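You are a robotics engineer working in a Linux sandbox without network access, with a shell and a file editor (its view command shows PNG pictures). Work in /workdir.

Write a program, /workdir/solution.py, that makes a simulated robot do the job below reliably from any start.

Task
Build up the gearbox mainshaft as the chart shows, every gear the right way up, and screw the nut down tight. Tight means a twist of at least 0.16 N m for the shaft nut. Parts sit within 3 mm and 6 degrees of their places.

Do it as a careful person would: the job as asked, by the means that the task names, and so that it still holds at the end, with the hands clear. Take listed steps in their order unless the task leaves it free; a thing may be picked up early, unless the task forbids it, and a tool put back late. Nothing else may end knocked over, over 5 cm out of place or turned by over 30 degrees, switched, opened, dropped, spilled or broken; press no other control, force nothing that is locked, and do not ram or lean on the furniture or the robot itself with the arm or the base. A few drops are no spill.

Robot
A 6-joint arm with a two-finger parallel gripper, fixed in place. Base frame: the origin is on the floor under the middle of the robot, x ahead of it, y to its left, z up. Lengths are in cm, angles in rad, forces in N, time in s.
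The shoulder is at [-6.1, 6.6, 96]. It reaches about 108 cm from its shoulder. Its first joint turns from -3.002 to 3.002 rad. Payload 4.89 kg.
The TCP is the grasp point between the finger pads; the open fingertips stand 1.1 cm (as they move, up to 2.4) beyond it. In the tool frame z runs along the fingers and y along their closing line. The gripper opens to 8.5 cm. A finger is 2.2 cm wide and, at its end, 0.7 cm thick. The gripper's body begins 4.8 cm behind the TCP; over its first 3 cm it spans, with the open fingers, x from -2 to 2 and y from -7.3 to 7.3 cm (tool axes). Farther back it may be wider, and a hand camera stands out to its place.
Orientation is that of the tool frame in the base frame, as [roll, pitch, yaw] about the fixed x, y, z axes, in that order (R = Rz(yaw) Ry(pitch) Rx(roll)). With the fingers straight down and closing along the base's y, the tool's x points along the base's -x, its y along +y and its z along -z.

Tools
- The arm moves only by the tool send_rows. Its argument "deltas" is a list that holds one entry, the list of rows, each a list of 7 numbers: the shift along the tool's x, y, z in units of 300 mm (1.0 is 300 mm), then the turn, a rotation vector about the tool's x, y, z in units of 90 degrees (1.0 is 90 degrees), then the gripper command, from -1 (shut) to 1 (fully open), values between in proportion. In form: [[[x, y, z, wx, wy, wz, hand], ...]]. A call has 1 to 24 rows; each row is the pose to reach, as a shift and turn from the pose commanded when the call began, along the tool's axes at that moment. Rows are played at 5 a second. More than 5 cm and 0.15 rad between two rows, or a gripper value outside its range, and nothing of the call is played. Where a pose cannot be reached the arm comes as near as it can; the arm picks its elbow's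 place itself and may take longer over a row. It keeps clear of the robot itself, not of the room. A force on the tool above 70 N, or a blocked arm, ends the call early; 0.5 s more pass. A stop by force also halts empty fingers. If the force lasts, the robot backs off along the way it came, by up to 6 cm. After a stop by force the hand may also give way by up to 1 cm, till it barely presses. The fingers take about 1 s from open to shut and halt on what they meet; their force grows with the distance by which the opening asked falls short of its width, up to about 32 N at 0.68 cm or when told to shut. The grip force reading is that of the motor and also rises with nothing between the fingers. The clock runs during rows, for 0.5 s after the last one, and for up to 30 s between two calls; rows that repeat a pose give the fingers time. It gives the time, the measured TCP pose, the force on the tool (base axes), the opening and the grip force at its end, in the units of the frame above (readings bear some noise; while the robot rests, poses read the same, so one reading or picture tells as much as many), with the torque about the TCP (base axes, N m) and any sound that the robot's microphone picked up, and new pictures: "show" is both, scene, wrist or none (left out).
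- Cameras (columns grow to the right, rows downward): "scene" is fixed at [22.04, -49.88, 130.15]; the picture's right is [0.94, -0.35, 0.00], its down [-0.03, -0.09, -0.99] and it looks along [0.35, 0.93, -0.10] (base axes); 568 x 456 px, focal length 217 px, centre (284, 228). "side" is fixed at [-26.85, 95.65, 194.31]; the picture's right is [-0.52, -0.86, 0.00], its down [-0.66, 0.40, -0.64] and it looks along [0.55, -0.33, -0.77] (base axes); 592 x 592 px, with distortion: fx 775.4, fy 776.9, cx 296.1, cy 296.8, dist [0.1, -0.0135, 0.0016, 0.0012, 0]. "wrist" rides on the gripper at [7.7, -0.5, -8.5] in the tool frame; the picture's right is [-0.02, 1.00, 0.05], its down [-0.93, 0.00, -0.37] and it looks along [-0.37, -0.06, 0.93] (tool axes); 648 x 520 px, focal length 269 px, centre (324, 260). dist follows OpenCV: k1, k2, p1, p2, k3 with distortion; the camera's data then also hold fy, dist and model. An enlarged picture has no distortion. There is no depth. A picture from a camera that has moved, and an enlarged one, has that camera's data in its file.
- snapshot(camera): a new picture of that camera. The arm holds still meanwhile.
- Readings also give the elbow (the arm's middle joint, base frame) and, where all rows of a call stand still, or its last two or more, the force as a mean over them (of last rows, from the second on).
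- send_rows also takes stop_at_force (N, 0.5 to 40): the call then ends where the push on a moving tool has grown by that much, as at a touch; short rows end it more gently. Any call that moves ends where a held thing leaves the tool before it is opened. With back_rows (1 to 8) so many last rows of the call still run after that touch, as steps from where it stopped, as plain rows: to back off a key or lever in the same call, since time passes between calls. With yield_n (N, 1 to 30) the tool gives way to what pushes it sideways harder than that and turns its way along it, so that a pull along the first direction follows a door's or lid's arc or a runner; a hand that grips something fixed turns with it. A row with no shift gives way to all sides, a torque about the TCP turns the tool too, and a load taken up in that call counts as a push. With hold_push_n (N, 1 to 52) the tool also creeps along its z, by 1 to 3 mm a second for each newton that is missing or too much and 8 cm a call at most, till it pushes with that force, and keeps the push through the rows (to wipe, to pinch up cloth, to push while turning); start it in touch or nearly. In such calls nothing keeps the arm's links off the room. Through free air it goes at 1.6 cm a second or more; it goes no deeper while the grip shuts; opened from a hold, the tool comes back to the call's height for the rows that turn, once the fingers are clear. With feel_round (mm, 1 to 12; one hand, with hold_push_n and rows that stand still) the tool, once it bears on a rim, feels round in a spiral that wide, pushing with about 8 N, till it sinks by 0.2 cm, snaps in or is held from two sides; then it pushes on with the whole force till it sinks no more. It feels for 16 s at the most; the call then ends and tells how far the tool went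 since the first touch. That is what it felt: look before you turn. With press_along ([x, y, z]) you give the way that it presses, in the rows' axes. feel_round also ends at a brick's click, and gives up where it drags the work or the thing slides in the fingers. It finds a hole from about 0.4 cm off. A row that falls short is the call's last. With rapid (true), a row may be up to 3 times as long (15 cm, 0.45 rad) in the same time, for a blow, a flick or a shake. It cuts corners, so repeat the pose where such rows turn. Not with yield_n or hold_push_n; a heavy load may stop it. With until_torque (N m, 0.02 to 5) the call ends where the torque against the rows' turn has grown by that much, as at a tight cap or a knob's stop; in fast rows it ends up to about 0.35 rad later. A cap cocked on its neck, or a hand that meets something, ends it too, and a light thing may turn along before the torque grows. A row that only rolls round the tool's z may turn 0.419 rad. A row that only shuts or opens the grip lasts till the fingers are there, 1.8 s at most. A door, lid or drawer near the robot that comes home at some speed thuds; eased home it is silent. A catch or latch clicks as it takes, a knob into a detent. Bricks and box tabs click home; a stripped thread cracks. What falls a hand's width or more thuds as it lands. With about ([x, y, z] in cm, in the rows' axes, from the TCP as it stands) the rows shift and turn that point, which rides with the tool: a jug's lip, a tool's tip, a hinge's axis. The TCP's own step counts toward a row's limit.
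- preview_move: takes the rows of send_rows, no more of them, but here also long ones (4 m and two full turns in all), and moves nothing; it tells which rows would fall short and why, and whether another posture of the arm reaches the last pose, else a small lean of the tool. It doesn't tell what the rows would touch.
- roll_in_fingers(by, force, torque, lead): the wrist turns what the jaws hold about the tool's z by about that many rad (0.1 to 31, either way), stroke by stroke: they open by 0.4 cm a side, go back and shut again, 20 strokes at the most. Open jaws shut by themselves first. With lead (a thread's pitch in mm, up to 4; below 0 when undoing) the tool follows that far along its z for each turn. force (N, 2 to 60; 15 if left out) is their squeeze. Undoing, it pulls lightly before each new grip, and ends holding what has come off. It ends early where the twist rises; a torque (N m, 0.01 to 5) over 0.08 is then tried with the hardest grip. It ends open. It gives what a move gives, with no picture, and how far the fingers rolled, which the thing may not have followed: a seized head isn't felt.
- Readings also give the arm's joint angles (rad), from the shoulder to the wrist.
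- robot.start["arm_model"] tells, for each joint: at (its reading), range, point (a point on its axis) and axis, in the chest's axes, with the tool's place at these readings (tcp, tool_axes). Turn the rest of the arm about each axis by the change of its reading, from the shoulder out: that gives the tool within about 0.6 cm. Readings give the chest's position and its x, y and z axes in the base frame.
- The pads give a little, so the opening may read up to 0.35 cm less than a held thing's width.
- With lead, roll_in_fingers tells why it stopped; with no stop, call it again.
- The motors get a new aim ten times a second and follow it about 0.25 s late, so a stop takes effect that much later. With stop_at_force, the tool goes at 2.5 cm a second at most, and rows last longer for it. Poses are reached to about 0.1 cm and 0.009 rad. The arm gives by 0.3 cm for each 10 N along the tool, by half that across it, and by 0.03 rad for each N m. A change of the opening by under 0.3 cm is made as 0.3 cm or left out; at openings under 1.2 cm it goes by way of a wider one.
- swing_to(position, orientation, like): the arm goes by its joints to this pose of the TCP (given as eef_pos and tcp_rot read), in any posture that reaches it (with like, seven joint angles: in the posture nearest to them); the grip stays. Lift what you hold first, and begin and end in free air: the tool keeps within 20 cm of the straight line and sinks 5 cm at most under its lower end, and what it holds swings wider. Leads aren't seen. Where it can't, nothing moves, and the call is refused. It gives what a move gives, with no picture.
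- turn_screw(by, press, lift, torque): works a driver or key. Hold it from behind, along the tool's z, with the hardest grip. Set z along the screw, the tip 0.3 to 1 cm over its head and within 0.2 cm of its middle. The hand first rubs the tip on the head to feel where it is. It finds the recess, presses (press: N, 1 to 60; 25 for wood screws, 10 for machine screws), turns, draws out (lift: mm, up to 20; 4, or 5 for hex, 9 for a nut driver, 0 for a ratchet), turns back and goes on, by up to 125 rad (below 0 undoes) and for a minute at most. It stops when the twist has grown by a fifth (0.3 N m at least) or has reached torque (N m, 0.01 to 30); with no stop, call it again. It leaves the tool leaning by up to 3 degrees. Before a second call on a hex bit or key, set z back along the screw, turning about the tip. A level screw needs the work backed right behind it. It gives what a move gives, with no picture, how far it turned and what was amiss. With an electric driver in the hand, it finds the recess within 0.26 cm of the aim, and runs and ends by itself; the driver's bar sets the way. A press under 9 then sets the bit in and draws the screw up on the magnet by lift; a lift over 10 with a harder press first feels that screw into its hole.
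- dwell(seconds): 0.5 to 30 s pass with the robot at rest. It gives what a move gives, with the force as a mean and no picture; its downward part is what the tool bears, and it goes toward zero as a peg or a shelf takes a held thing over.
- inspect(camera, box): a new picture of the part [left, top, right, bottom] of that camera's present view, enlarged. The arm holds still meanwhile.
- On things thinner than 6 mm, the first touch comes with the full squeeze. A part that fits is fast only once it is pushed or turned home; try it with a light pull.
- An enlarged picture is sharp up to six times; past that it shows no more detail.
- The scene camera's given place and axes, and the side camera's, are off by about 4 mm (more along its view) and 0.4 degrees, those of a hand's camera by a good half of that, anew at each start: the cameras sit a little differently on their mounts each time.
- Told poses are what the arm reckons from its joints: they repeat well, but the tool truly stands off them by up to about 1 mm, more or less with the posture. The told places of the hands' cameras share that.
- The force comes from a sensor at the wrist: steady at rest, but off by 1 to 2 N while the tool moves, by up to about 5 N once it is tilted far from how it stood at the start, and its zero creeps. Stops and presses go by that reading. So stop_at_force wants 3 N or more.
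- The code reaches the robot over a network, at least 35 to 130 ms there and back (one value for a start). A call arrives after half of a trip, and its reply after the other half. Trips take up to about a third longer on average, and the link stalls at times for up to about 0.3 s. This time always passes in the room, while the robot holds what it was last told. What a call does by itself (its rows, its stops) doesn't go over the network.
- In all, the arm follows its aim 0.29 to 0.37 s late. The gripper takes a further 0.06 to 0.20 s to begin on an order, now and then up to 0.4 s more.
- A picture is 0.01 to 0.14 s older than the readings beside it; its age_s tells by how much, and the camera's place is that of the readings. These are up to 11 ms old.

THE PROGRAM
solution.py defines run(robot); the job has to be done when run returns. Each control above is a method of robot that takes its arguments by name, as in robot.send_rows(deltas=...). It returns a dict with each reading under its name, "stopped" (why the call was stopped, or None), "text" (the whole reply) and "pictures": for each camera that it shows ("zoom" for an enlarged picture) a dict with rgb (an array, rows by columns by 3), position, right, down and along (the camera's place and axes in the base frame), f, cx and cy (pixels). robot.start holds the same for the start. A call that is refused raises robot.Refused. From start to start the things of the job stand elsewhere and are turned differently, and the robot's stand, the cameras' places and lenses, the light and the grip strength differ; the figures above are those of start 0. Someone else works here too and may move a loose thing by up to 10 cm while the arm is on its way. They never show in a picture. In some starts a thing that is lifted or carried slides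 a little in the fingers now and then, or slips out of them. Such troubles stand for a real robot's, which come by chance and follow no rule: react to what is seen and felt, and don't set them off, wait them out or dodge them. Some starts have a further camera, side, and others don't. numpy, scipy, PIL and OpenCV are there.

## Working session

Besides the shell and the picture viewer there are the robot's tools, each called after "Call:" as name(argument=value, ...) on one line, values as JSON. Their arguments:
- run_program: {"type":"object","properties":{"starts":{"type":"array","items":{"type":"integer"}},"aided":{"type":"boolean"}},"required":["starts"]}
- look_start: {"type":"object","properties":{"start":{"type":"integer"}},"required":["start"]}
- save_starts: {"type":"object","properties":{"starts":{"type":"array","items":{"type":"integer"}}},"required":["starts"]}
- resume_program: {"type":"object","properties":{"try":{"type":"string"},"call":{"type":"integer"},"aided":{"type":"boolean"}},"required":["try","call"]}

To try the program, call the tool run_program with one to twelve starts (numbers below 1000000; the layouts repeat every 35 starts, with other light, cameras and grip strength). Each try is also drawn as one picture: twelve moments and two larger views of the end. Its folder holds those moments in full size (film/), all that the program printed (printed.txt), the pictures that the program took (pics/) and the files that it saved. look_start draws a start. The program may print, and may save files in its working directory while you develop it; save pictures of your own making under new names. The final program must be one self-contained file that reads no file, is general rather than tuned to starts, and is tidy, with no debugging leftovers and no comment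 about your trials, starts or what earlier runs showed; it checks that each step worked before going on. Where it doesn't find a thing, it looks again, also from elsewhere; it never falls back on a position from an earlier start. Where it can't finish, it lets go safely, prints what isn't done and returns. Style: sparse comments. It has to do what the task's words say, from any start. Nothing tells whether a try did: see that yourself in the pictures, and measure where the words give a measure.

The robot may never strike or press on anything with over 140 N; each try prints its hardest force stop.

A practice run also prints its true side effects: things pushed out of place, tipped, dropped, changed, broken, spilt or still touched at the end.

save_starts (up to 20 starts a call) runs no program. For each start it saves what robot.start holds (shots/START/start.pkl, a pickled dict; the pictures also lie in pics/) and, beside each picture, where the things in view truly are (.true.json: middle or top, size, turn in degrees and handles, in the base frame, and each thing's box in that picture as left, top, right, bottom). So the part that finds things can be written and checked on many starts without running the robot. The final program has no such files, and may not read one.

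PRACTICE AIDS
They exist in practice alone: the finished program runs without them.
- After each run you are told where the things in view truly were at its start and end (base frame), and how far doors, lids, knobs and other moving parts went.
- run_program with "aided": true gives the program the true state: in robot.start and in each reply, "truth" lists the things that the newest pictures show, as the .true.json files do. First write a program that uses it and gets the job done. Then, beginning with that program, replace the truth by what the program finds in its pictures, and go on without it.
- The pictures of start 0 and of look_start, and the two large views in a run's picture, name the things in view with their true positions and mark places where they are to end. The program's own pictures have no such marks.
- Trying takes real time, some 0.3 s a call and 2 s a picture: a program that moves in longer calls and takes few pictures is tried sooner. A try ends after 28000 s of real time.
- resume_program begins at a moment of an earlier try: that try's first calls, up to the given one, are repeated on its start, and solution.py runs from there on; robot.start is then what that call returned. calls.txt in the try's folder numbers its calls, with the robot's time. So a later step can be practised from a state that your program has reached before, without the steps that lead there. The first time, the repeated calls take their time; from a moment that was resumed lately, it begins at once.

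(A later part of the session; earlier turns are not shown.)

```bash
cd /workdir && cat build.sh && wc -l dev/*.py && cat dev/job.py
```

```text
cd /workdir/dev && cat motion.py vision0.py parts.py survey.py job.py log.py $1 > ../solution.py && python3 -m py_compile ../solution.py
    90 dev/base.py
    18 dev/bias.py
    18 dev/dbg.py
    17 dev/drops.py
    70 dev/exp1.py
    89 dev/exp2.py
    55 dev/exp3.py
     6 dev/exp4.py
    10 dev/exp5.py
    27 dev/exp6.py
    65 dev/exp7.py
    32 dev/exp8.py
    19 dev/exp9.py
   470 dev/job.py
   281 dev/job_old.py
     9 dev/last.py
    22 dev/lint.py
    39 dev/log.py
    35 dev/meas.py
   257 dev/motion.py
    16 dev/off.py
    22 dev/ortho_all.py
    23 dev/ov.py
   244 dev/parts.py
     2 dev/st.py
     8 dev/sub.py
    16 dev/summ.py
   285 dev/survey.py
    23 dev/t_chart.py
    17 dev/t_chart2.py
    22 dev/t_find.py
    13 dev/t_held.py
    27 dev/t_lay.py
    20 dev/t_loc.py
    38 dev/t_parts.py
     8 dev/t_plate.py
    11 dev/t_plate2.py
    21 dev/t_seat.py
    28 dev/t_shaft.py
    11 dev/t_shaft2.py
    21 dev/t_tum.py
    69 dev/tools.py
    25 dev/u.py
   274 dev/vision0.py
  2873 total


class Setback(Exception):
    """A step failed in a way that another attempt may mend."""


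class Grasp:
    """How the hand holds a part: its lean from the part's axis, and the part's foot in the tool frame.
    tilts are those the part goes through as it is set down: a gear that is upside down is stood on its teeth."""

    def __init__(self, kind, lean, low, shift=0., width=None, tilts=(0.,)):
        self.kind, self.lean, self.low, self.tilts = kind, lean, low, tilts
        self.width = width or kind.grip[0]
        self.gape = min(self.width + 1.2, 8.5)
        rise, slope = kind.grip[2] - low, max(np.tan(lean), 1e-3)
        ahead = (min(rise / slope, 2.2 * np.cos(lean)) - rise * slope) / 2 + shift
        self.held = [1.1, 0, tip(self.width)] + np.array([ahead, 0, -low]) @ tool(0, lean)

    def pose(self, foot, axes):
        R = axes @ tool(0, self.lean)
        return foot - R @ self.held, R

    def load(self):
        rim = self.kind.radius * circle(12)
        return self.held + np.vstack([rim, rim + self.kind.height * UP]) @ tool(0, self.lean)


def way_out(axes):
    """As nearly upward as a part can leave the open jaws."""
    way = UP - axes[2, 1] * axes[:, 1]
    return way / np.linalg.norm(way)


class Job:
    def __init__(self, robot):
        self.robot = robot
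        self.arm = Arm(robot)
        self.bench = Bench(robot, self.arm)
        self.grasp = None
        self.shunned, self.shoves = [], []

    @property
    def facing(self):
        """The axes of a part on its way down the shaft."""
        return turned(radial(self.bench.shaft))

    def shaft_clearance(self, grasp, seat):
        body = self.arm.shape(grasp.width)
        p, R = grasp.pose(self.bench.shaft, self.facing)
        body = p + body[body[:, 2] < -4.7] @ R.T
        return min(self.bench.room.distance(body + z * UP, self.bench.keys()).min() for z in np.arange(seat - 0.2, SHAFT_TOP, 1.))

    def way_up(self, foot, axes):
        """The way to lift a part, and how far."""
        if self.bench.round_shaft(foot):
            return UP, max(7, SHAFT_TOP + 3 + (self.bench.shaft - foot)[2])
        return way_out(axes), 7

    def bench_clearance(self, grasp, foot, axes, thing=None):
        """Room for the hand on its way down to a part."""
        arm, skip = self.arm, ('bench', (thing, 0), (thing, 1))
        p, R = grasp.pose(foot, axes)
        if min((p + arm.shape(width) @ R.T)[:, 2].min() for width in (grasp.width, grasp.gape)) < self.bench.shaft[2] - 0.15:
            return -1.
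        up, lift = self.way_up(foot, axes)
        qs = [inverse(p + rise * up, R) for rise in np.linspace(0, lift, int(lift / 3) + 1)]
        if any(q is None or q[2] < 0.25 for q in qs):
            return -1.
        body = arm.shape(grasp.gape)
        return min(arm.clearance(qs[0], grasp.width, skip), *(arm.clearance(q, grasp.gape, skip) for q in qs),
                   (p + body[body[:, 2] < -4.7] @ R.T)[:, 2].min() - self.bench.shaft[2])

    def grasps(self, kind, seat):
        """Grasps and their worth: with a seat, those that lead toward it; without, any that lift the part."""
        _, low, middle = kind.grip
        if not seat:
            for lean, height, shift in itertools.product(np.radians([0, 15, 30, 46]), {max(low, 0.03), max(middle - 0.2, 0.03)}, (0, 0.6, -0.6)):
                if not shift or lean < 0.3 or (shift > 0 and middle - height > 0.4):
                    yield Grasp(kind, lean, height, shift), -2 * lean - abs(shift) - 0.5 * (height > max(low, 0.03))
        elif kind.inverted and kind.radius > 4.2:
            # Too wide to be held by its teeth, it would swing round its boss; the fingertips brace its face.
            yield Grasp(kind, 0., low, -0.8, tilts=np.linspace(1.19, 1.59, 9)), 0
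        elif kind.inverted:
            yield from ((Grasp(kind, lean, low, tilts=(1.61,)), lean) for lean in np.radians([40, 43, 46]))
        else:
            leans = np.radians([] if kind.shape.hexagon else [0, 15, 25, 30, 35, 38, 40, 42, 44, 46])
            for grasp in [Grasp(kind, lean, low) for lean in leans] + [Grasp(kind, 0., max(low, 0.03))]:
                roomy = self.shaft_clearance(grasp, seat)
                if roomy > 0.4:
                    yield grasp, 1.5 * min(roomy, 1.1) - 0.2 * grasp.lean - 2 * (grasp.low - low)

    def choose_grasp(self, thing, seat):
        """The grasp with most room, and the part's axes as that grasp sees them."""
        hexagon, options = thing.kind.shape.hexagon, []
        base = thing.R if thing.askew or hexagon else turned(radial(thing.p))
        for spin in range(0, 360, 60 if seat else 30) if hexagon else range(-175, 176, 7):
            axes = base @ turned(np.radians(spin))
            if abs(axes[2, 1]) < 0.45:
                options.append((axes, hexagon and spin % 60 > 0, abs(wrap(np.arctan2(-axes[0, 1], axes[1, 1]) - radial(thing.p)))))
        best, choice = -np.inf, None
        for (grasp, worth), (axes, by_corners, turn) in itertools.product(self.grasps(thing.kind, seat), options):
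            if by_corners:
                grasp, worth = Grasp(grasp.kind, grasp.lean, grasp.low, 0.4, 1.15 * grasp.width), worth - 2
            R = grasp.pose(thing.p, axes)[1]
            worth -= 0.15 * turn + 3 * abs(axes[2, 1]) + sum(np.trace(R.T @ other) > 2.85 for other in self.shunned)
            free = self.bench_clearance(grasp, thing.p, axes, thing) if worth + 2.1 > best else -1.
            worth += min(free, 1.5) + min(free, 0.6) + 4 * min(free - 0.2, 0)
            if free > (0.25 if seat else -0.1) and worth > best:
                best, choice = worth, (grasp, axes)
                _o = '  grasp lean %.0f low %.2f turn %.0f free %.2f world %.0f roll %.0f' % (np.degrees(grasp.lean), grasp.low, np.degrees(turn), free, np.degrees(np.arccos(min(1, -R[2, 2]))), np.degrees(np.arcsin(R[2, 1])))  #DEV
        if choice: log(_o, 'direct' if seat else 'staging')  #DEV
        return choice

    def choose_part(self, things, seat):
        """Which part to take and how: for the shaft if there is room, else just to move it."""
        for goal, thing in itertools.product((seat, None), things):
            plan = self.choose_grasp(thing, goal)
            if not plan and abs(thing.R[2, 2]) < 0.3 and not thing.kind.teeth:
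                thing.reverse()
                plan = self.choose_grasp(thing, goal)
            if plan:
                return thing, plan, goal is not None
        return things[0], None, False

    def holding(self):
        return self.grasp is not None and abs(self.arm.width - self.grasp.width + 0.15) < 0.45

    def check_hold(self):
        if not self.holding():
            say('LOST')  #DEV
            raise Setback('it is not in the fingers')

    def foot(self):
        return self.arm.p + self.arm.R @ self.grasp.held

    def height(self):
        return (self.foot() - self.bench.shaft)[2]

    def carry(self, foot, axes):
        arrived = self.arm.travel(*self.grasp.pose(foot, axes))
        self.check_hold()
        if not arrived:
            say('NOT THERE')  #DEV
            raise Setback('the arm was stopped')

    def pick(self, thing, grasp, axes):
        arm, bench, kind = self.arm, self.bench, thing.kind
        up, rise = self.way_up(thing.p, axes)
        arm.opening = grasp.gape
        self.shunned.append(grasp.pose(thing.p, axes)[1])
        if not arm.travel(*grasp.pose(thing.p + rise * up, axes), rest=4):
            raise Setback('the arm was stopped')
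        if rise > 7 and not arm.line(*grasp.pose(thing.p + 7 * up, axes), stop_at_force=8):
            raise Setback('the hand met something')
        view = bench.zoom(thing.p, kind.radius + 1, kind.height)
        seen = Thing(kind, thing.p, thing.R).search(view, sheet(np.zeros(3), 0.8, 0.08).reshape(-1, 3), 0.05)
        seen.fit(view, [0.1, 0.1, 0.1, 0, 0, 0] if thing.askew else seen.play(0.1), (0.12, 0.08, 0.05, 0.04))
        log('  look', seen.p - thing.p, 'm %.2f' % seen.match, true(kind, seen.middle - kind.height / 2 * UP))  #DEV
        bench.forget(thing)
        if seen.match < 0.47 or np.linalg.norm(seen.p - thing.p) > 0.6:
            raise Setback('it is not where it lay')
        arm.line(*grasp.pose(seen.p + (max(kind.height - grasp.low, 3) + 0.6) * up, axes), step=2.)
        arm.line(*grasp.pose(seen.p - 0.03 * up, axes), step=0.4, stop_at_force=8)
        say('down %s' % ((arm.p + arm.R @ grasp.held - seen.p) @ axes))  #DEV
        if (arm.p + arm.R @ grasp.held - seen.p) @ up > 0.3:
            arm.line(*grasp.pose(seen.p + 7 * up, axes))
            raise Setback('the hand met something')
        self.grasp = grasp
        arm.jaws(grasp.width - 1.)
        say('shut')  #DEV
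        self.check_hold()
        arm.load = grasp.load()
        if bench.round_shaft(thing.p):
            self.draw_up(SHAFT_TOP + 3)
        else:
            arm.line(arm.aim[0] + 6.5 * up, step=2., rest=3 * thing.askew)
        say('lifted')  #DEV
        self.check_hold()
        self.shunned.clear()
        if thing.askew:
            self.look_in_hand(axes)

    def shove(self, thing):
        """Draws a part that can't be grasped toward free room with the shut fingers: by its bore or, if it stands, by its top."""
        arm, room, kind = self.arm, self.bench.room, thing.kind
        points = thing.points()
        corner, skip, options = np.array([1.1, 0, tip(0)]), ('bench', (thing, 0), (thing, 1)), []
        for way in circle(12):
            gain = room.distance(thing.middle + np.array([[1.5], [3], [5], [7]]) * way, skip)
            spot = (thing.p + max(kind.height - 0.8, 0.1) * thing.R[:, 2] if thing.R[2, 2] > 0.7
                    else points[points[:, 2].argmax()] - 1.6 * way - min(kind.radius, 2) * UP)
            for turn, lean in itertools.product(np.arange(-2, 2.1, 0.5), (0.35, 0.8)):
                R = tool(radial(spot) + turn, lean)
                qs = [inverse(spot + shift - R @ corner, R) for shift in (7 * UP, 3 * UP, 0 * UP, 2.5 * way, 5 * way)]
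                if all(q is not None and arm.clearance(q, 0, ('bench', *self.bench.keys())) > 0.1 for q in qs):
                    free = min(arm.clearance(q, 0, skip) for q in qs[:3])
                    options.append((np.minimum(gain, kind.radius + 3).mean() + 2 * min(free, 1) + lean - 0.1 * abs(turn)
                                    - 2 * sum(max(way @ other, 0) for other in self.shoves), spot - R @ corner, R, way))
        self.bench.doubts.append(thing.middle)
        self.shunned.clear()
        if not options:
            self.bench.forget(thing)
            raise Setback('there is no room to get at it')
        _, p, R, way = max(options, key=lambda option: option[0])
        log('  SHOVE', _t(thing), 'way', way, 'tool', R[:, 2])  #DEV
        self.shoves.append(way)
        arm.jaws(0)
        if not arm.travel(p + 7 * UP, R):
            raise Setback('the arm was stopped')
        self.bench.forget(thing)
        arm.line(p, step=0.3, stop_at_force=5)
        say('  hooked %s' % (arm.p - p))  #DEV
        arm.line(arm.aim[0] + 5 * way, step=0.4, stop_at_force=20)
        say('  shoved %s' % (arm.p - p))  #DEV
        arm.line(arm.aim[0] + 7 * UP, step=2.)

    def let_go(self):
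        arm = self.arm
        away = -arm.R[:, 2] if self.bench.round_shaft(self.foot()) else way_out(arm.R)
        arm.jaws(self.grasp.gape, rest=3)
        arm.load, self.grasp = np.zeros((0, 3)), None
        arm.line(arm.aim[0] + 7 * away, step=2., rest=2)

    def look_in_hand(self, axes, guided=False):
        """Corrects the grasp by how the part is seen to sit between the pads; one that the shaft guides can't shift aside."""
        self.check_hold()
        arm, grasp, kind, foot = self.arm, self.grasp, self.grasp.kind, self.foot()
        view = self.bench.zoom(foot - 0.5 * UP, kind.radius + 0.5, kind.height + 1)
        seen = find_held(view, kind, foot, axes)
        tilt = np.arcsin(seen.R[:, 2] @ axes[:, 0])
        log('  in hand', (seen.p - foot) @ axes, 'tilt %.1f m %.2f' % (np.degrees(tilt), seen.match), true(kind, foot), 'SLID' * bool(np.linalg.norm(seen.p - foot) > .2 or abs(tilt) > .03)); keep('hand', view, kind.name, foot, axes)  #DEV
        if seen.match > 0.55:
            shift = (seen.p - foot) * (UP if guided else 1)
            grasp.held = grasp.held + shift @ arm.R
            grasp.low -= shift @ axes[:, 2]
            grasp.lean += tilt * (abs(tilt) > (0.05 if guided else 0.025))
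            arm.load = grasp.load()

    def sink(self, base, axes, goal, gentle=(), force=4.5):
        """Lowers the part's foot to a height over the base, slowly near the gentle heights; False at a touch."""
        arm = self.arm
        heights = [(arm.aim[0] + arm.aim[1] @ self.grasp.held - base)[2]]
        start = self.grasp.pose(base + heights[0] * UP, axes)
        if np.linalg.norm(start[0] - arm.aim[0]) > 0.01:
            arm.line(*start, step=0.3)
        while heights[-1] > goal:
            z = heights[-1]
            heights.append(max(goal, z - 2, *(min(z - 0.1, mark + 0.35) for mark in gentle if z > mark - 0.3)))
        through = arm.send([self.grasp.pose(base + z * UP, axes) for z in heights[1:] + heights[-1:] * 2], stop_at_force=force)
        say('%s z %.2f off %s' % ('sank' if through else 'STOP', (self.foot() - base)[2], ((self.foot() - base) @ axes)[:2]))  #DEV
        self.check_hold()
        return through

    def draw_up(self, height):
        arm = self.arm
        for _ in range(3):
            arm.line(arm.aim[0] + max(height - self.height(), 0) * UP, stop_at_force=25)
            self.check_hold()
            if self.height() > height - 0.3:
                return
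        raise Setback('it sticks on the shaft')

    def feel_middle(self, foot, play):
        """Touches the shaft with the near and the far side of the bore; returns the shift to midway between."""
        arm, way, ends, rest = self.arm, self.facing[:, 0], [], self.arm.force
        for sign in (1, -1):
            expected = 2 * play - ends[0] if ends else play
            for reach in expected + np.arange(0.1, 0.75, 0.1):
                arm.line(*self.grasp.pose(foot + sign * reach * way, self.facing), step=0.3, rest=2)
                self.check_hold()
                log('    probe %+.2f at %+.3f' % (sign * reach, (self.foot() - foot) @ way), (arm.force - rest) @ self.facing)  #DEV
                if sign * (rest - arm.force) @ way > 1.5:
                    break
            ends.append((self.foot() - foot) @ way)
        log('  felt %.3f play %.3f of %.3f' % (np.mean(ends), np.ptp(ends) / 2, play))  #DEV
        return np.mean(ends) * way

    def check_room(self, seat):
        if self.shaft_clearance(self.grasp, seat) < 0.1 or (self.grasp.kind.shape.hexagon and abs(self.grasp.lean) > 0.2):
            raise Setback('it has shifted too far in the fingers')

    def centre(self, seat):
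        """Brings the part just above the step that fills its bore; returns the line to aim along from there."""
        axis = self.bench.shaft
        entry, play = self.grasp.kind.entry(seat)
        for _ in range(4):
            self.look_in_hand(self.facing)
            self.check_room(seat)
            if not play:
                return axis
            if self.height() < entry + 1.5:
                axis = axis + self.feel_middle(axis + (entry + 0.9) * UP, play)
                if self.sink(axis, self.facing, entry + 0.35, (entry + 0.6,)):
                    axis = axis - 0.7 * (self.foot() - axis) * [1, 1, 0]
                return axis
            if not self.sink(axis, self.facing, entry + 0.9):
                self.draw_up(self.height() + 0.6)
        raise Setback('it catches on the shaft')

    def slide_home(self, axis, seat):
        """Lowers the part to its seat. Where it catches, the hand yields to the side push and stirs it."""
        arm, grasp, kind, axes, rest = self.arm, self.grasp, self.grasp.kind, self.facing, self.arm.force
        entry, catches = kind.entry(seat)[0], []

        def landing():
            return seat + max(-grasp.low, 0.2 * (kind.bore > 2))

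        while len(catches) < 3 or catches[-3] - catches[-1] > 0.25:
            entering = kind.height > 1.3 and self.height() > entry - 0.9
            force = 10 if kind.height > 1.3 and not entering else 4.5
            through = self.sink(axis, axes, entry - 1.2 if entering else seat - 0.5, (entry, entry - 0.35, landing(), seat - 0.2), force)
            if through and entering and self.height() < entry - 0.9:
                continue
            if self.height() > landing() + 0.22:
                self.look_in_hand(axes, guided=True)
            catches.append(self.height())
            if catches[-1] < landing() + 0.22:
                return True
            self.check_room(seat)
            pressed = (catches[-1] - 0.2) * UP
            arm.line(*grasp.pose(axis + pressed, axes), step=0.2, rest=2)
            say('  pressed z %.2f off %s dF %s' % (self.height(), ((self.foot() - axis) @ axes)[:2], (arm.force - rest) @ axes))  #DEV
            axis = axis + np.clip((arm.force - rest) / STIFFNESS, -0.12, 0.12) * [1, 1, 0]
            if self.height() > catches[-1] - 0.1:
                arm.send([grasp.pose(axis + pressed + 0.12 * side, axes) for side in (*circle(10), *circle(10)[:2], 0 * UP)])
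                say('  stirred z %.2f' % self.height())  #DEV
            arm.line(*grasp.pose(axis + (self.height() + 0.05) * UP, axes), step=0.2)
        return False

    def thread(self, seat):
        """Carries the held part over the shaft's tip and takes it down to its seat."""
        self.check_room(seat)
        self.carry(self.bench.shaft + (SHAFT_TOP + 2.5) * UP, self.facing)
        self.arm.line(self.arm.aim[0] - 1.2 * UP, rest=2)
        for _ in range(3):
            if self.slide_home(self.centre(seat), seat):
                return
            log('  AGAIN')  #DEV
            self.draw_up(self.grasp.kind.entry(seat)[0] + 1.1)
        raise Setback('it sticks on the shaft')

    def lay_down(self, seat):
        """Sets the held part down where it can be grasped afresh."""
        arm, bench, grasp, kind = self.arm, self.bench, self.grasp, self.grasp.kind
        if bench.round_shaft(self.foot()):
            self.draw_up(SHAFT_TOP + 3)
        tilts = np.array(grasp.tilts if seat else [0.])
        on_edge = bool(tilts[0])
        heights = (np.c_[np.sin(tilts), -np.cos(tilts)] @ kind.shape.profile[:, :2].T).max(1)
        runs = kind.radius * (tilts - tilts[-1]) - on_edge * kind.height / 2

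        def laid(place, turn):
            azimuth = radial(place) + turn
            path = [(place + run * heading(azimuth) + height * UP, turned(azimuth, tilt)) for run, height, tilt in zip(runs, heights, tilts)]
            foot, axes = path[0]
            free = self.bench_clearance(grasp, foot + max(-grasp.low - (foot - bench.shaft)[2], 0) * UP, axes)
            return min(free, 1.5) - 0.05 * abs(abs(turn) - on_edge * np.pi / 2), path

        for place in bench.free_places(kind):
            free, path = max((laid(place, turn) for turn in np.radians(np.arange(-140, 141, 7))), key=lambda option: option[0])
            thing = Thing(kind, *path[-1], on_edge)
            if on_edge:
                thing.reverse()
            if free > 0.1 and (not seat or self.choose_grasp(thing, seat)):
                break
        else:
            raise Trouble('there is no free place to lay it down')
        log('  lay down at', place, on_edge)  #DEV
        foot, axes = path[0]
        self.carry(foot + 6.5 * UP, axes)
        arm.line(rest=2)
        self.look_in_hand(axes)
        self.sink(foot, axes, -0.7, (0, -0.3), 13 if len(path) > 1 else 4.5)
        if len(path) > 1:
            pivots = np.array([foot + kind.grip[2] * axes[:, 2] for foot, axes in path + path[-1:]])
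            arm.send([(arm.aim[0] + shift, arm.aim[1]) for shift in pivots - pivots[0]], stop_at_force=25)
            say('rocked')  #DEV
        self.let_go()
        return place

    def tighten(self):
        """Grasps the nut afresh, squarely over the shaft, and runs it down till it resists."""
        arm, shaft, kind = self.arm, self.bench.shaft, self.grasp.kind
        height, self.grasp = self.height(), Grasp(kind, 0., kind.grip[1])
        arm.jaws(self.grasp.gape)
        for _ in range(5):
            azimuth = np.arctan2(-arm.R[0, 1], arm.R[1, 1])
            arm.line(*self.grasp.pose(shaft + max(height, NUT_HOME) * UP, turned(azimuth)), step=0.3, rest=2)
            reply = arm.read(self.robot.roll_in_fingers(by=22, lead=NUT_PITCH, torque=NUT_TORQUE))
            arm.aim, height = (arm.p, arm.R), self.height()
            say('rolled z %.2f' % height)  #DEV
            if 'twist rose to the torque' in reply['text']:
                return True
        return False

    def fit_part(self, name, seat, count):
        """Fits one part, of which count lie about; mends what goes wrong on the way."""
        bench, kind, near = self.bench, KINDS[name], self.bench.shaft
        self.shunned, self.shoves, bench.doubts = [], [], []
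        for attempt in range(20):
            log('=====', name, seat)  #DEV
            try:
                fell = len(self.arm.load) > 0 and not self.holding()
                if self.holding():
                    near = self.lay_down(seat)
                    bench.size_up(name, near, seat)
                elif self.grasp:
                    near = self.foot()
                    self.let_go()
                    log('   lost at', near, 'now', true(kind, near, self.robot))  #DEV
                if attempt and (fell or bench.round_shaft(near)) and not kind.shape.hexagon and bench.seated(kind, seat):
                    return
                if fell:
                    bench.check_chart()
                bench.seek([name] * count, near, seat)
                things = sorted((thing for thing in bench.things if thing.kind.name == name), key=lambda thing: np.linalg.norm(thing.p - near))
                things = [thing for thing in things if thing.askew] or things
                if not things:
                    raise Trouble('it was not found')
                if np.linalg.norm(things[0].p - bench.shaft - seat * UP) < 0.24 and things[0].R[2, 2] > 0.997 and not kind.shape.hexagon:
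                    return bench.forget(things[0])
                thing, plan, direct = self.choose_part(things, seat)
                near = thing.p
                if not plan or len(self.shunned) > 2:
                    self.shove(thing)
                    continue
                self.pick(thing, *plan)
                if direct and not thing.kind.inverted:
                    self.thread(seat)
                    tight = not kind.shape.hexagon or self.tighten()
                    self.let_go()
                    if bench.seated(kind, NUT_HOME if kind.shape.hexagon else seat) and tight:
                        return
                    if kind.shape.hexagon:
                        raise Trouble('it did not go down tight')
                    near = bench.shaft
            except (Setback, Blocked) as setback:
                print(f'{name}: {setback}; trying again')
                log('SETBACK', setback)  #DEV
        raise Trouble('it could not be fitted')

    def withdraw(self):
        """Frees the hand and takes it clear."""
        arm = self.arm
        try:
            if self.holding():
                self.lay_down(None)
        except (Setback, Blocked, Trouble):
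            if self.holding():
                arm.line(arm.aim[0] - self.height() * UP, stop_at_force=6)
        if self.grasp:
            self.let_go()
        arm.line(arm.aim[0] - 6 * arm.R[:, 2] + 4 * UP, stop_at_force=15)


def run(robot):
    job, steps = Job(robot), list(CHART)
    try:
        job.bench.find_shaft()
        job.bench.survey()
        while steps:
            name, seat = steps[0]
            job.fit_part(name, seat, sum(name == other for other, _ in steps))
            job.bench.add_to_stack(KINDS[name], seat)
            steps.pop(0)
        print('The mainshaft is built up and its nut is tight.')
    except (Trouble, Blocked, robot.Refused) as trouble:
        print(f'Stopped at the {steps[0][0]}: {trouble}. Not done: {", ".join(name for name, _ in steps)}.')
        log(_tb.format_exc())  #DEV
    job.withdraw()
```

```bash
cd /workdir && cat dev/motion.py
```

```text
import itertools
from collections import Counter

import numpy as np
import cv2
from scipy.optimize import least_squares
from scipy.sparse.csgraph import dijkstra
from scipy.spatial import Delaunay
from scipy.spatial.transform import Rotation as Rot

UP = np.array([0., 0., 1.])
SHOULDER = np.array([6., 0., 96.])
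STIFFNESS = 67.
Q_LOW = np.array([-2.9, -1.6, 0.12, -1.1, 0.3, -2.9])
Q_HIGH = np.array([2.9, 1.9, 2.7, 4.7, 2.84, 2.9])


def heading(a):
    return np.array([np.cos(a), np.sin(a), 0.])


def wrap(a):
    return (a + np.pi) % (2 * np.pi) - np.pi


def tool(azimuth, lean=0.):
    """Tool axes with level jaws, the fingers leaning toward the azimuth and the camera behind them."""
    z = np.sin(lean) * heading(azimuth) - np.cos(lean) * UP
    y = heading(azimuth + np.pi / 2)
    return np.column_stack([np.cross(y, z), y, z])


def tip(width):
    """How far the fingertips stand beyond the TCP."""
    return np.sqrt(5.715 ** 2 - (width / 2 - 0.53) ** 2) - 3.27


def radial(p):
    """Azimuth of the arm's plane when its wrist is over p."""
    d = np.asarray(p)[:2] - SHOULDER[:2]
    return np.arctan2(d[1], d[0]) - np.arcsin(min(1., 13.4 / np.hypot(*d)))


def inverse(p, R):
    """Elbow-up joint angles for a tool pose, or None."""
    z = R[:, 2]
    wrist = p - 24.2 * z
    q1 = radial(wrist)
    u, v = heading(q1), heading(q1 + np.pi / 2)
    n = np.cross(z, v)
    n /= np.linalg.norm(n) + 1e-9
    k = wrist - 10 * n - SHOULDER
    a, b = k @ u, k[2]
    c = (a * a + b * b - 42.5 ** 2 - 39.2 ** 2) / (2 * 42.5 * 39.2)
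    if abs(c) > 1:
        return None
    q3 = np.arccos(c)
    q2 = np.arctan2(a, b) - np.arctan2(39.2 * np.sin(q3), 42.5 + 39.2 * c)
    q4 = wrap(q2 + q3 + np.pi / 2 - np.arctan2(n @ u, n[2]) - 1.8) + 1.8
    q6 = np.arctan2(np.cross(R[:, 0], n) @ z, -n @ R[:, 0])
    q = np.array([q1, q2, q3, q4, np.arccos(np.clip(z @ v, -1, 1)), q6])
    return q if np.all((q > Q_LOW) & (q < Q_HIGH)) else None


def forward(q):
    """TCP, tool axes and the links as capsules (end, end, radius)."""
    u, v = heading(q[0]), heading(q[0] + np.pi / 2)
    elbow = SHOULDER + 42.5 * (np.sin(q[1]) * u + np.cos(q[1]) * UP)
    k = elbow + 39.2 * (np.sin(q[1] + q[2]) * u + np.cos(q[1] + q[2]) * UP)
    a = q[1] + q[2] - q[3]
    n = np.cos(a) * u - np.sin(a) * UP
    knee = k + 13.4 * v
    wrist = knee + 10 * n
    z = np.cos(q[4]) * v + np.sin(q[4]) * np.cross(v, n)
    x = -np.cos(q[5]) * n - np.sin(q[5]) * np.cross(z, n)
    links = [(SHOULDER + 13.8 * v, elbow + 13.8 * v, 6.5), (elbow - 2 * v, elbow + 16 * v, 6.5),
             (elbow, k, 6.8), (k, knee, 5.5), (knee - 2 * n, wrist, 5.5), (wrist - 3 * z, wrist + 11 * z, 4.3)]
    return wrist + 24.2 * z, np.column_stack([x, np.cross(z, x), z]), links


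def grid(*spans, pitch=0.9):
    axes = [np.linspace(a, b, int(np.ceil(abs(b - a) / pitch)) + 1) for a, b in spans]
    return np.array(list(itertools.product(*axes)))


def hand_points(width, eye, eye_axes):
    """Points on the gripper and its camera, in the tool frame."""
    h, t = width / 2, tip(width)
    back = [(h + 0.75, t, 1.1), (h + 1.3, t - 1.2, 0.7), (h + 1.4, t - 3.5, 1.1), (h + 3.05, t - 4.3, 1.4),
            (h + 3.1, t - 5.4, 1.4), (6.5 + 0.2 * h, -8., 1.4), (4., -9.5, 1.4)]
    knuckle = [(h + 1.4, t - 4.2, 1.95), (1.5, -7., 1.95)]
    finger = [grid((-1.1, 1.1), (h, h + 0.7), (t - 3.75, t), pitch=0.75)]
    for line in (back, knuckle):
        for a, b in zip(line, line[1:]):
            finger += [[(s * x, y, z) for y, z, x in np.linspace(a, b, 4)] for s in (-1, 1)]
    finger = np.vstack(finger)
    ring = np.arange(16) * np.pi / 8
    body = [np.c_[3.8 * np.cos(ring), 3.8 * np.sin(ring), np.full(16, z)] for z in (-9.6, -11.5, -13.5)]
    cube = eye + grid((-1.3, 1.3), (-1.3, 1.3), (-2.6, 0.), pitch=1.3) @ eye_axes.T
    return np.vstack([finger, finger * [1, -1, 1], *body, cube, np.linspace(eye - [0, 0, 0.8], [3.8, 0, -11.], 5),
                      grid((-1.4, 1.4), (-2., 2.), (-4.8, -4.8)), grid((-5.4, -5.4), (-1.8, 1.8), (-11.7, -7.9))])


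class Room:
    """The bench top, upright blocks with round ends, and the chart."""

    def __init__(self, top):
        self.top = top
        self.blocks = {}
        self.chart = None

    def put(self, key, a, b, radius, top, bottom=0.):
        self.blocks[key] = np.r_[a[:2], b[:2], radius, top, bottom]

    def distance(self, points, skip=()):
        d = np.full(len(points), 99.) if 'bench' in skip else points[:, 2] - self.top
        rows = [b for key, b in self.blocks.items() if key not in skip and b[5] > points[:, 2].min() - 8]
        if rows:
            B = np.array(rows)
            span = B[:, 2:4] - B[:, :2]
            rel = points[:, None, :2] - B[:, :2]
            along = np.clip((rel * span).sum(-1) / ((span ** 2).sum(-1) + 1e-9), 0, 1)
            side = np.linalg.norm(rel - along[..., None] * span, axis=-1) - B[:, 4]
            above = np.maximum(points[:, 2:] - B[:, 5], B[:, 6] - points[:, 2:])
            gap = np.hypot(np.maximum(side, 0), np.maximum(above, 0)) + np.minimum(np.maximum(side, above), 0)
            d = np.minimum(d, gap.min(1))
        if self.chart is not None:
            d = np.minimum(d, (points @ self.chart[:, :3].T - self.chart[:, 3]).max(1))
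        return d

    def put_chart(self, foot, away, half_width):
        across = np.cross(UP, away)
        front = 0.49 * UP - 0.87 * away
        self.chart = np.array([np.r_[n, n @ foot + reach] for n, reach in
                               ((front, 0), (across, half_width), (-across, half_width), (UP, 27.5), (away, 25))])


class Blocked(Exception):
    pass


class Arm:
    def __init__(self, robot):
        self.robot = robot
        self.read(robot.start)
        self.aim = self.p, self.R
        self.opening = min(self.width, 8.5)
        self.load = np.zeros((0, 3))
        camera = robot.start['pictures']['wrist']
        self.eye = self.R.T @ (camera['position'] - self.p)
        self.eye_axes = self.R.T @ np.column_stack([camera['right'], camera['down'], camera['along']])
        self.shapes = {}
        self.room = None

    def read(self, reply):
        self.reply = reply
        self.p = np.array(reply['eef_pos'], float)
        self.R = Rot.from_euler('xyz', reply['tcp_rot']).as_matrix()
        self.q = np.delete(reply['joint angles'], 2)
        self.force = np.array(reply.get('mean force', reply['contact_force']), float)
        self.width = reply['gripper_width']
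        return reply

    def shape(self, width):
        key = round(float(width), 1)
        if key not in self.shapes:
            self.shapes[key] = hand_points(key, self.eye, self.eye_axes)
        return self.shapes[key]

    def clearance(self, q, width, skip=(), load=None):
        """Least distance from the room: of the hand and its load, and of the links less a margin."""
        p, R, links = forward(q)
        points = self.shape(width) if load is None else np.vstack([self.shape(width), load])
        spots = np.vstack([np.linspace(a, b, 12) for a, b, _ in links])
        radii = np.repeat([r for _, _, r in links], 12) + 1.
        return min(self.room.distance(p + points @ R.T, skip).min(), (self.room.distance(spots) - radii).min())

    def send(self, poses, **options):
        """Plays tool poses; returns False if the call was stopped or fell short. Moves that feel for a touch are straight."""
        for k in range(0, len(poses), 24):
            p0, R0 = self.aim
            rows = [[*(R0.T @ (p - p0) / 30), *(Rot.from_matrix(R0.T @ R).as_rotvec() / (np.pi / 2)),
                     float(np.clip(self.opening / 4.25 - 1, -1, 1))] for p, R in poses[k:k + 24]]
            reply = self.read(self.robot.send_rows(deltas=[np.array(rows).tolist()], **options))
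            p, R = self.aim = poses[k:k + 24][-1]
            if reply['stopped'] or 'out of reach' in reply['text']:
                way = (p - p0) / (np.linalg.norm(p - p0) + 1e-9)
                self.aim = (p0 + way * (way @ (self.p - p0)), R) if "on the row's line" in reply['text'] else (self.p, self.R)
                return False
        return True

    def line(self, p=None, R=None, step=4., rest=0, **options):
        p0, R0 = self.aim
        p, R = p0 if p is None else np.asarray(p, float), R0 if R is None else R
        turn = Rot.from_matrix(R0.T @ R).as_rotvec()
        n = int(max(np.linalg.norm(p - p0) / step, np.linalg.norm(turn) / 0.13)) + 1
        poses = [(p0 + (p - p0) * s, R0 @ Rot.from_rotvec(turn * s).as_matrix()) for s in np.arange(1, n + 1) / n]
        return self.send(poses + poses[-1:] * rest, **options)

    def jaws(self, width, rest=2):
        self.opening = width
        return self.line(rest=rest)

    def way_is_free(self, a, b, margin):
        n = int(np.abs((b - a) * [90, 80, 55, 35, 30, 10]).sum() / 2.) + 1
        steps = sorted(range(1, n + 1), key=lambda k: -(k & -k))
        return all(self.clearance(a + (b - a) * k / n, self.width, load=self.load) > margin for k in steps)

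    def plan(self, goal):
        """Joint waypoints to the goal: straight if that is free, else by raised and drawn-in poses."""
        start = self.q
        margin = min(2., *(self.clearance(q, self.width, load=self.load) - 0.3 for q in (start, goal)))
        nodes = [start, goal]
        for q in (start, goal, (start + goal) / 2):
            p, R, _ = forward(q)
            for rise, back in itertools.product((0, 6, 14, 24, 34), (0, 10, 22, 36)):
                via = inverse(p + rise * UP - back * heading(q[0]), R)
                if (rise or back) and via is not None and self.clearance(via, self.width, load=self.load) > margin + 0.3:
                    nodes.append(via)
        N = np.array(nodes)
        cost = np.linalg.norm((N[:, None] - N) * [90, 80, 55, 35, 30, 10], axis=-1) + 6
        np.fill_diagonal(cost, 0)
        free = set()
        while True:
            length, before = dijkstra(cost, indices=0, return_predecessors=True)
            if not np.isfinite(length[1]):
                raise Blocked('no free way for the arm')
            route = [1]
            while route[0]:
                route.insert(0, before[route[0]])
            for i, j in zip(route, route[1:]):
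                if (i, j) not in free and not self.way_is_free(N[i], N[j], margin):
                    cost[i, j] = cost[j, i] = np.inf
                    break
                free.add((i, j))
            else:
                return N[route]

    def travel(self, p, R, rest=1):
        """Goes round what the room holds; where it is stopped, it backs off and returns False."""
        goal = inverse(p, R)
        if goal is None:
            raise Blocked('pose out of reach')
        if np.linalg.norm(self.p - self.aim[0]) > 0.15:
            self.aim = self.p, self.R
        route, poses = self.plan(goal), [self.aim]
        for a, b in zip(route, route[1:]):
            fine = [forward(a + (b - a) * s)[:2] for s in np.linspace(0, 1, 9)]
            n = int(8 * max(max(np.linalg.norm(f[0] - g[0]) / 4.3, Rot.from_matrix(f[1].T @ g[1]).magnitude() / 0.13)
                            for f, g in zip(fine, fine[1:]))) + 1
            poses += [forward(a + (b - a) * min(k, n) / n)[:2] for k in range(1, n + 2)]
        if self.send(poses[1:-1] + [(p, R)] * rest):
            return True
        say('TRAVEL STOPPED')  #DEV
        reached = np.argmin([np.linalg.norm(pose[0] - self.p) for pose in poses])
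        self.line(*poses[max(reached - 2, 0)], step=2.)
        return False
```

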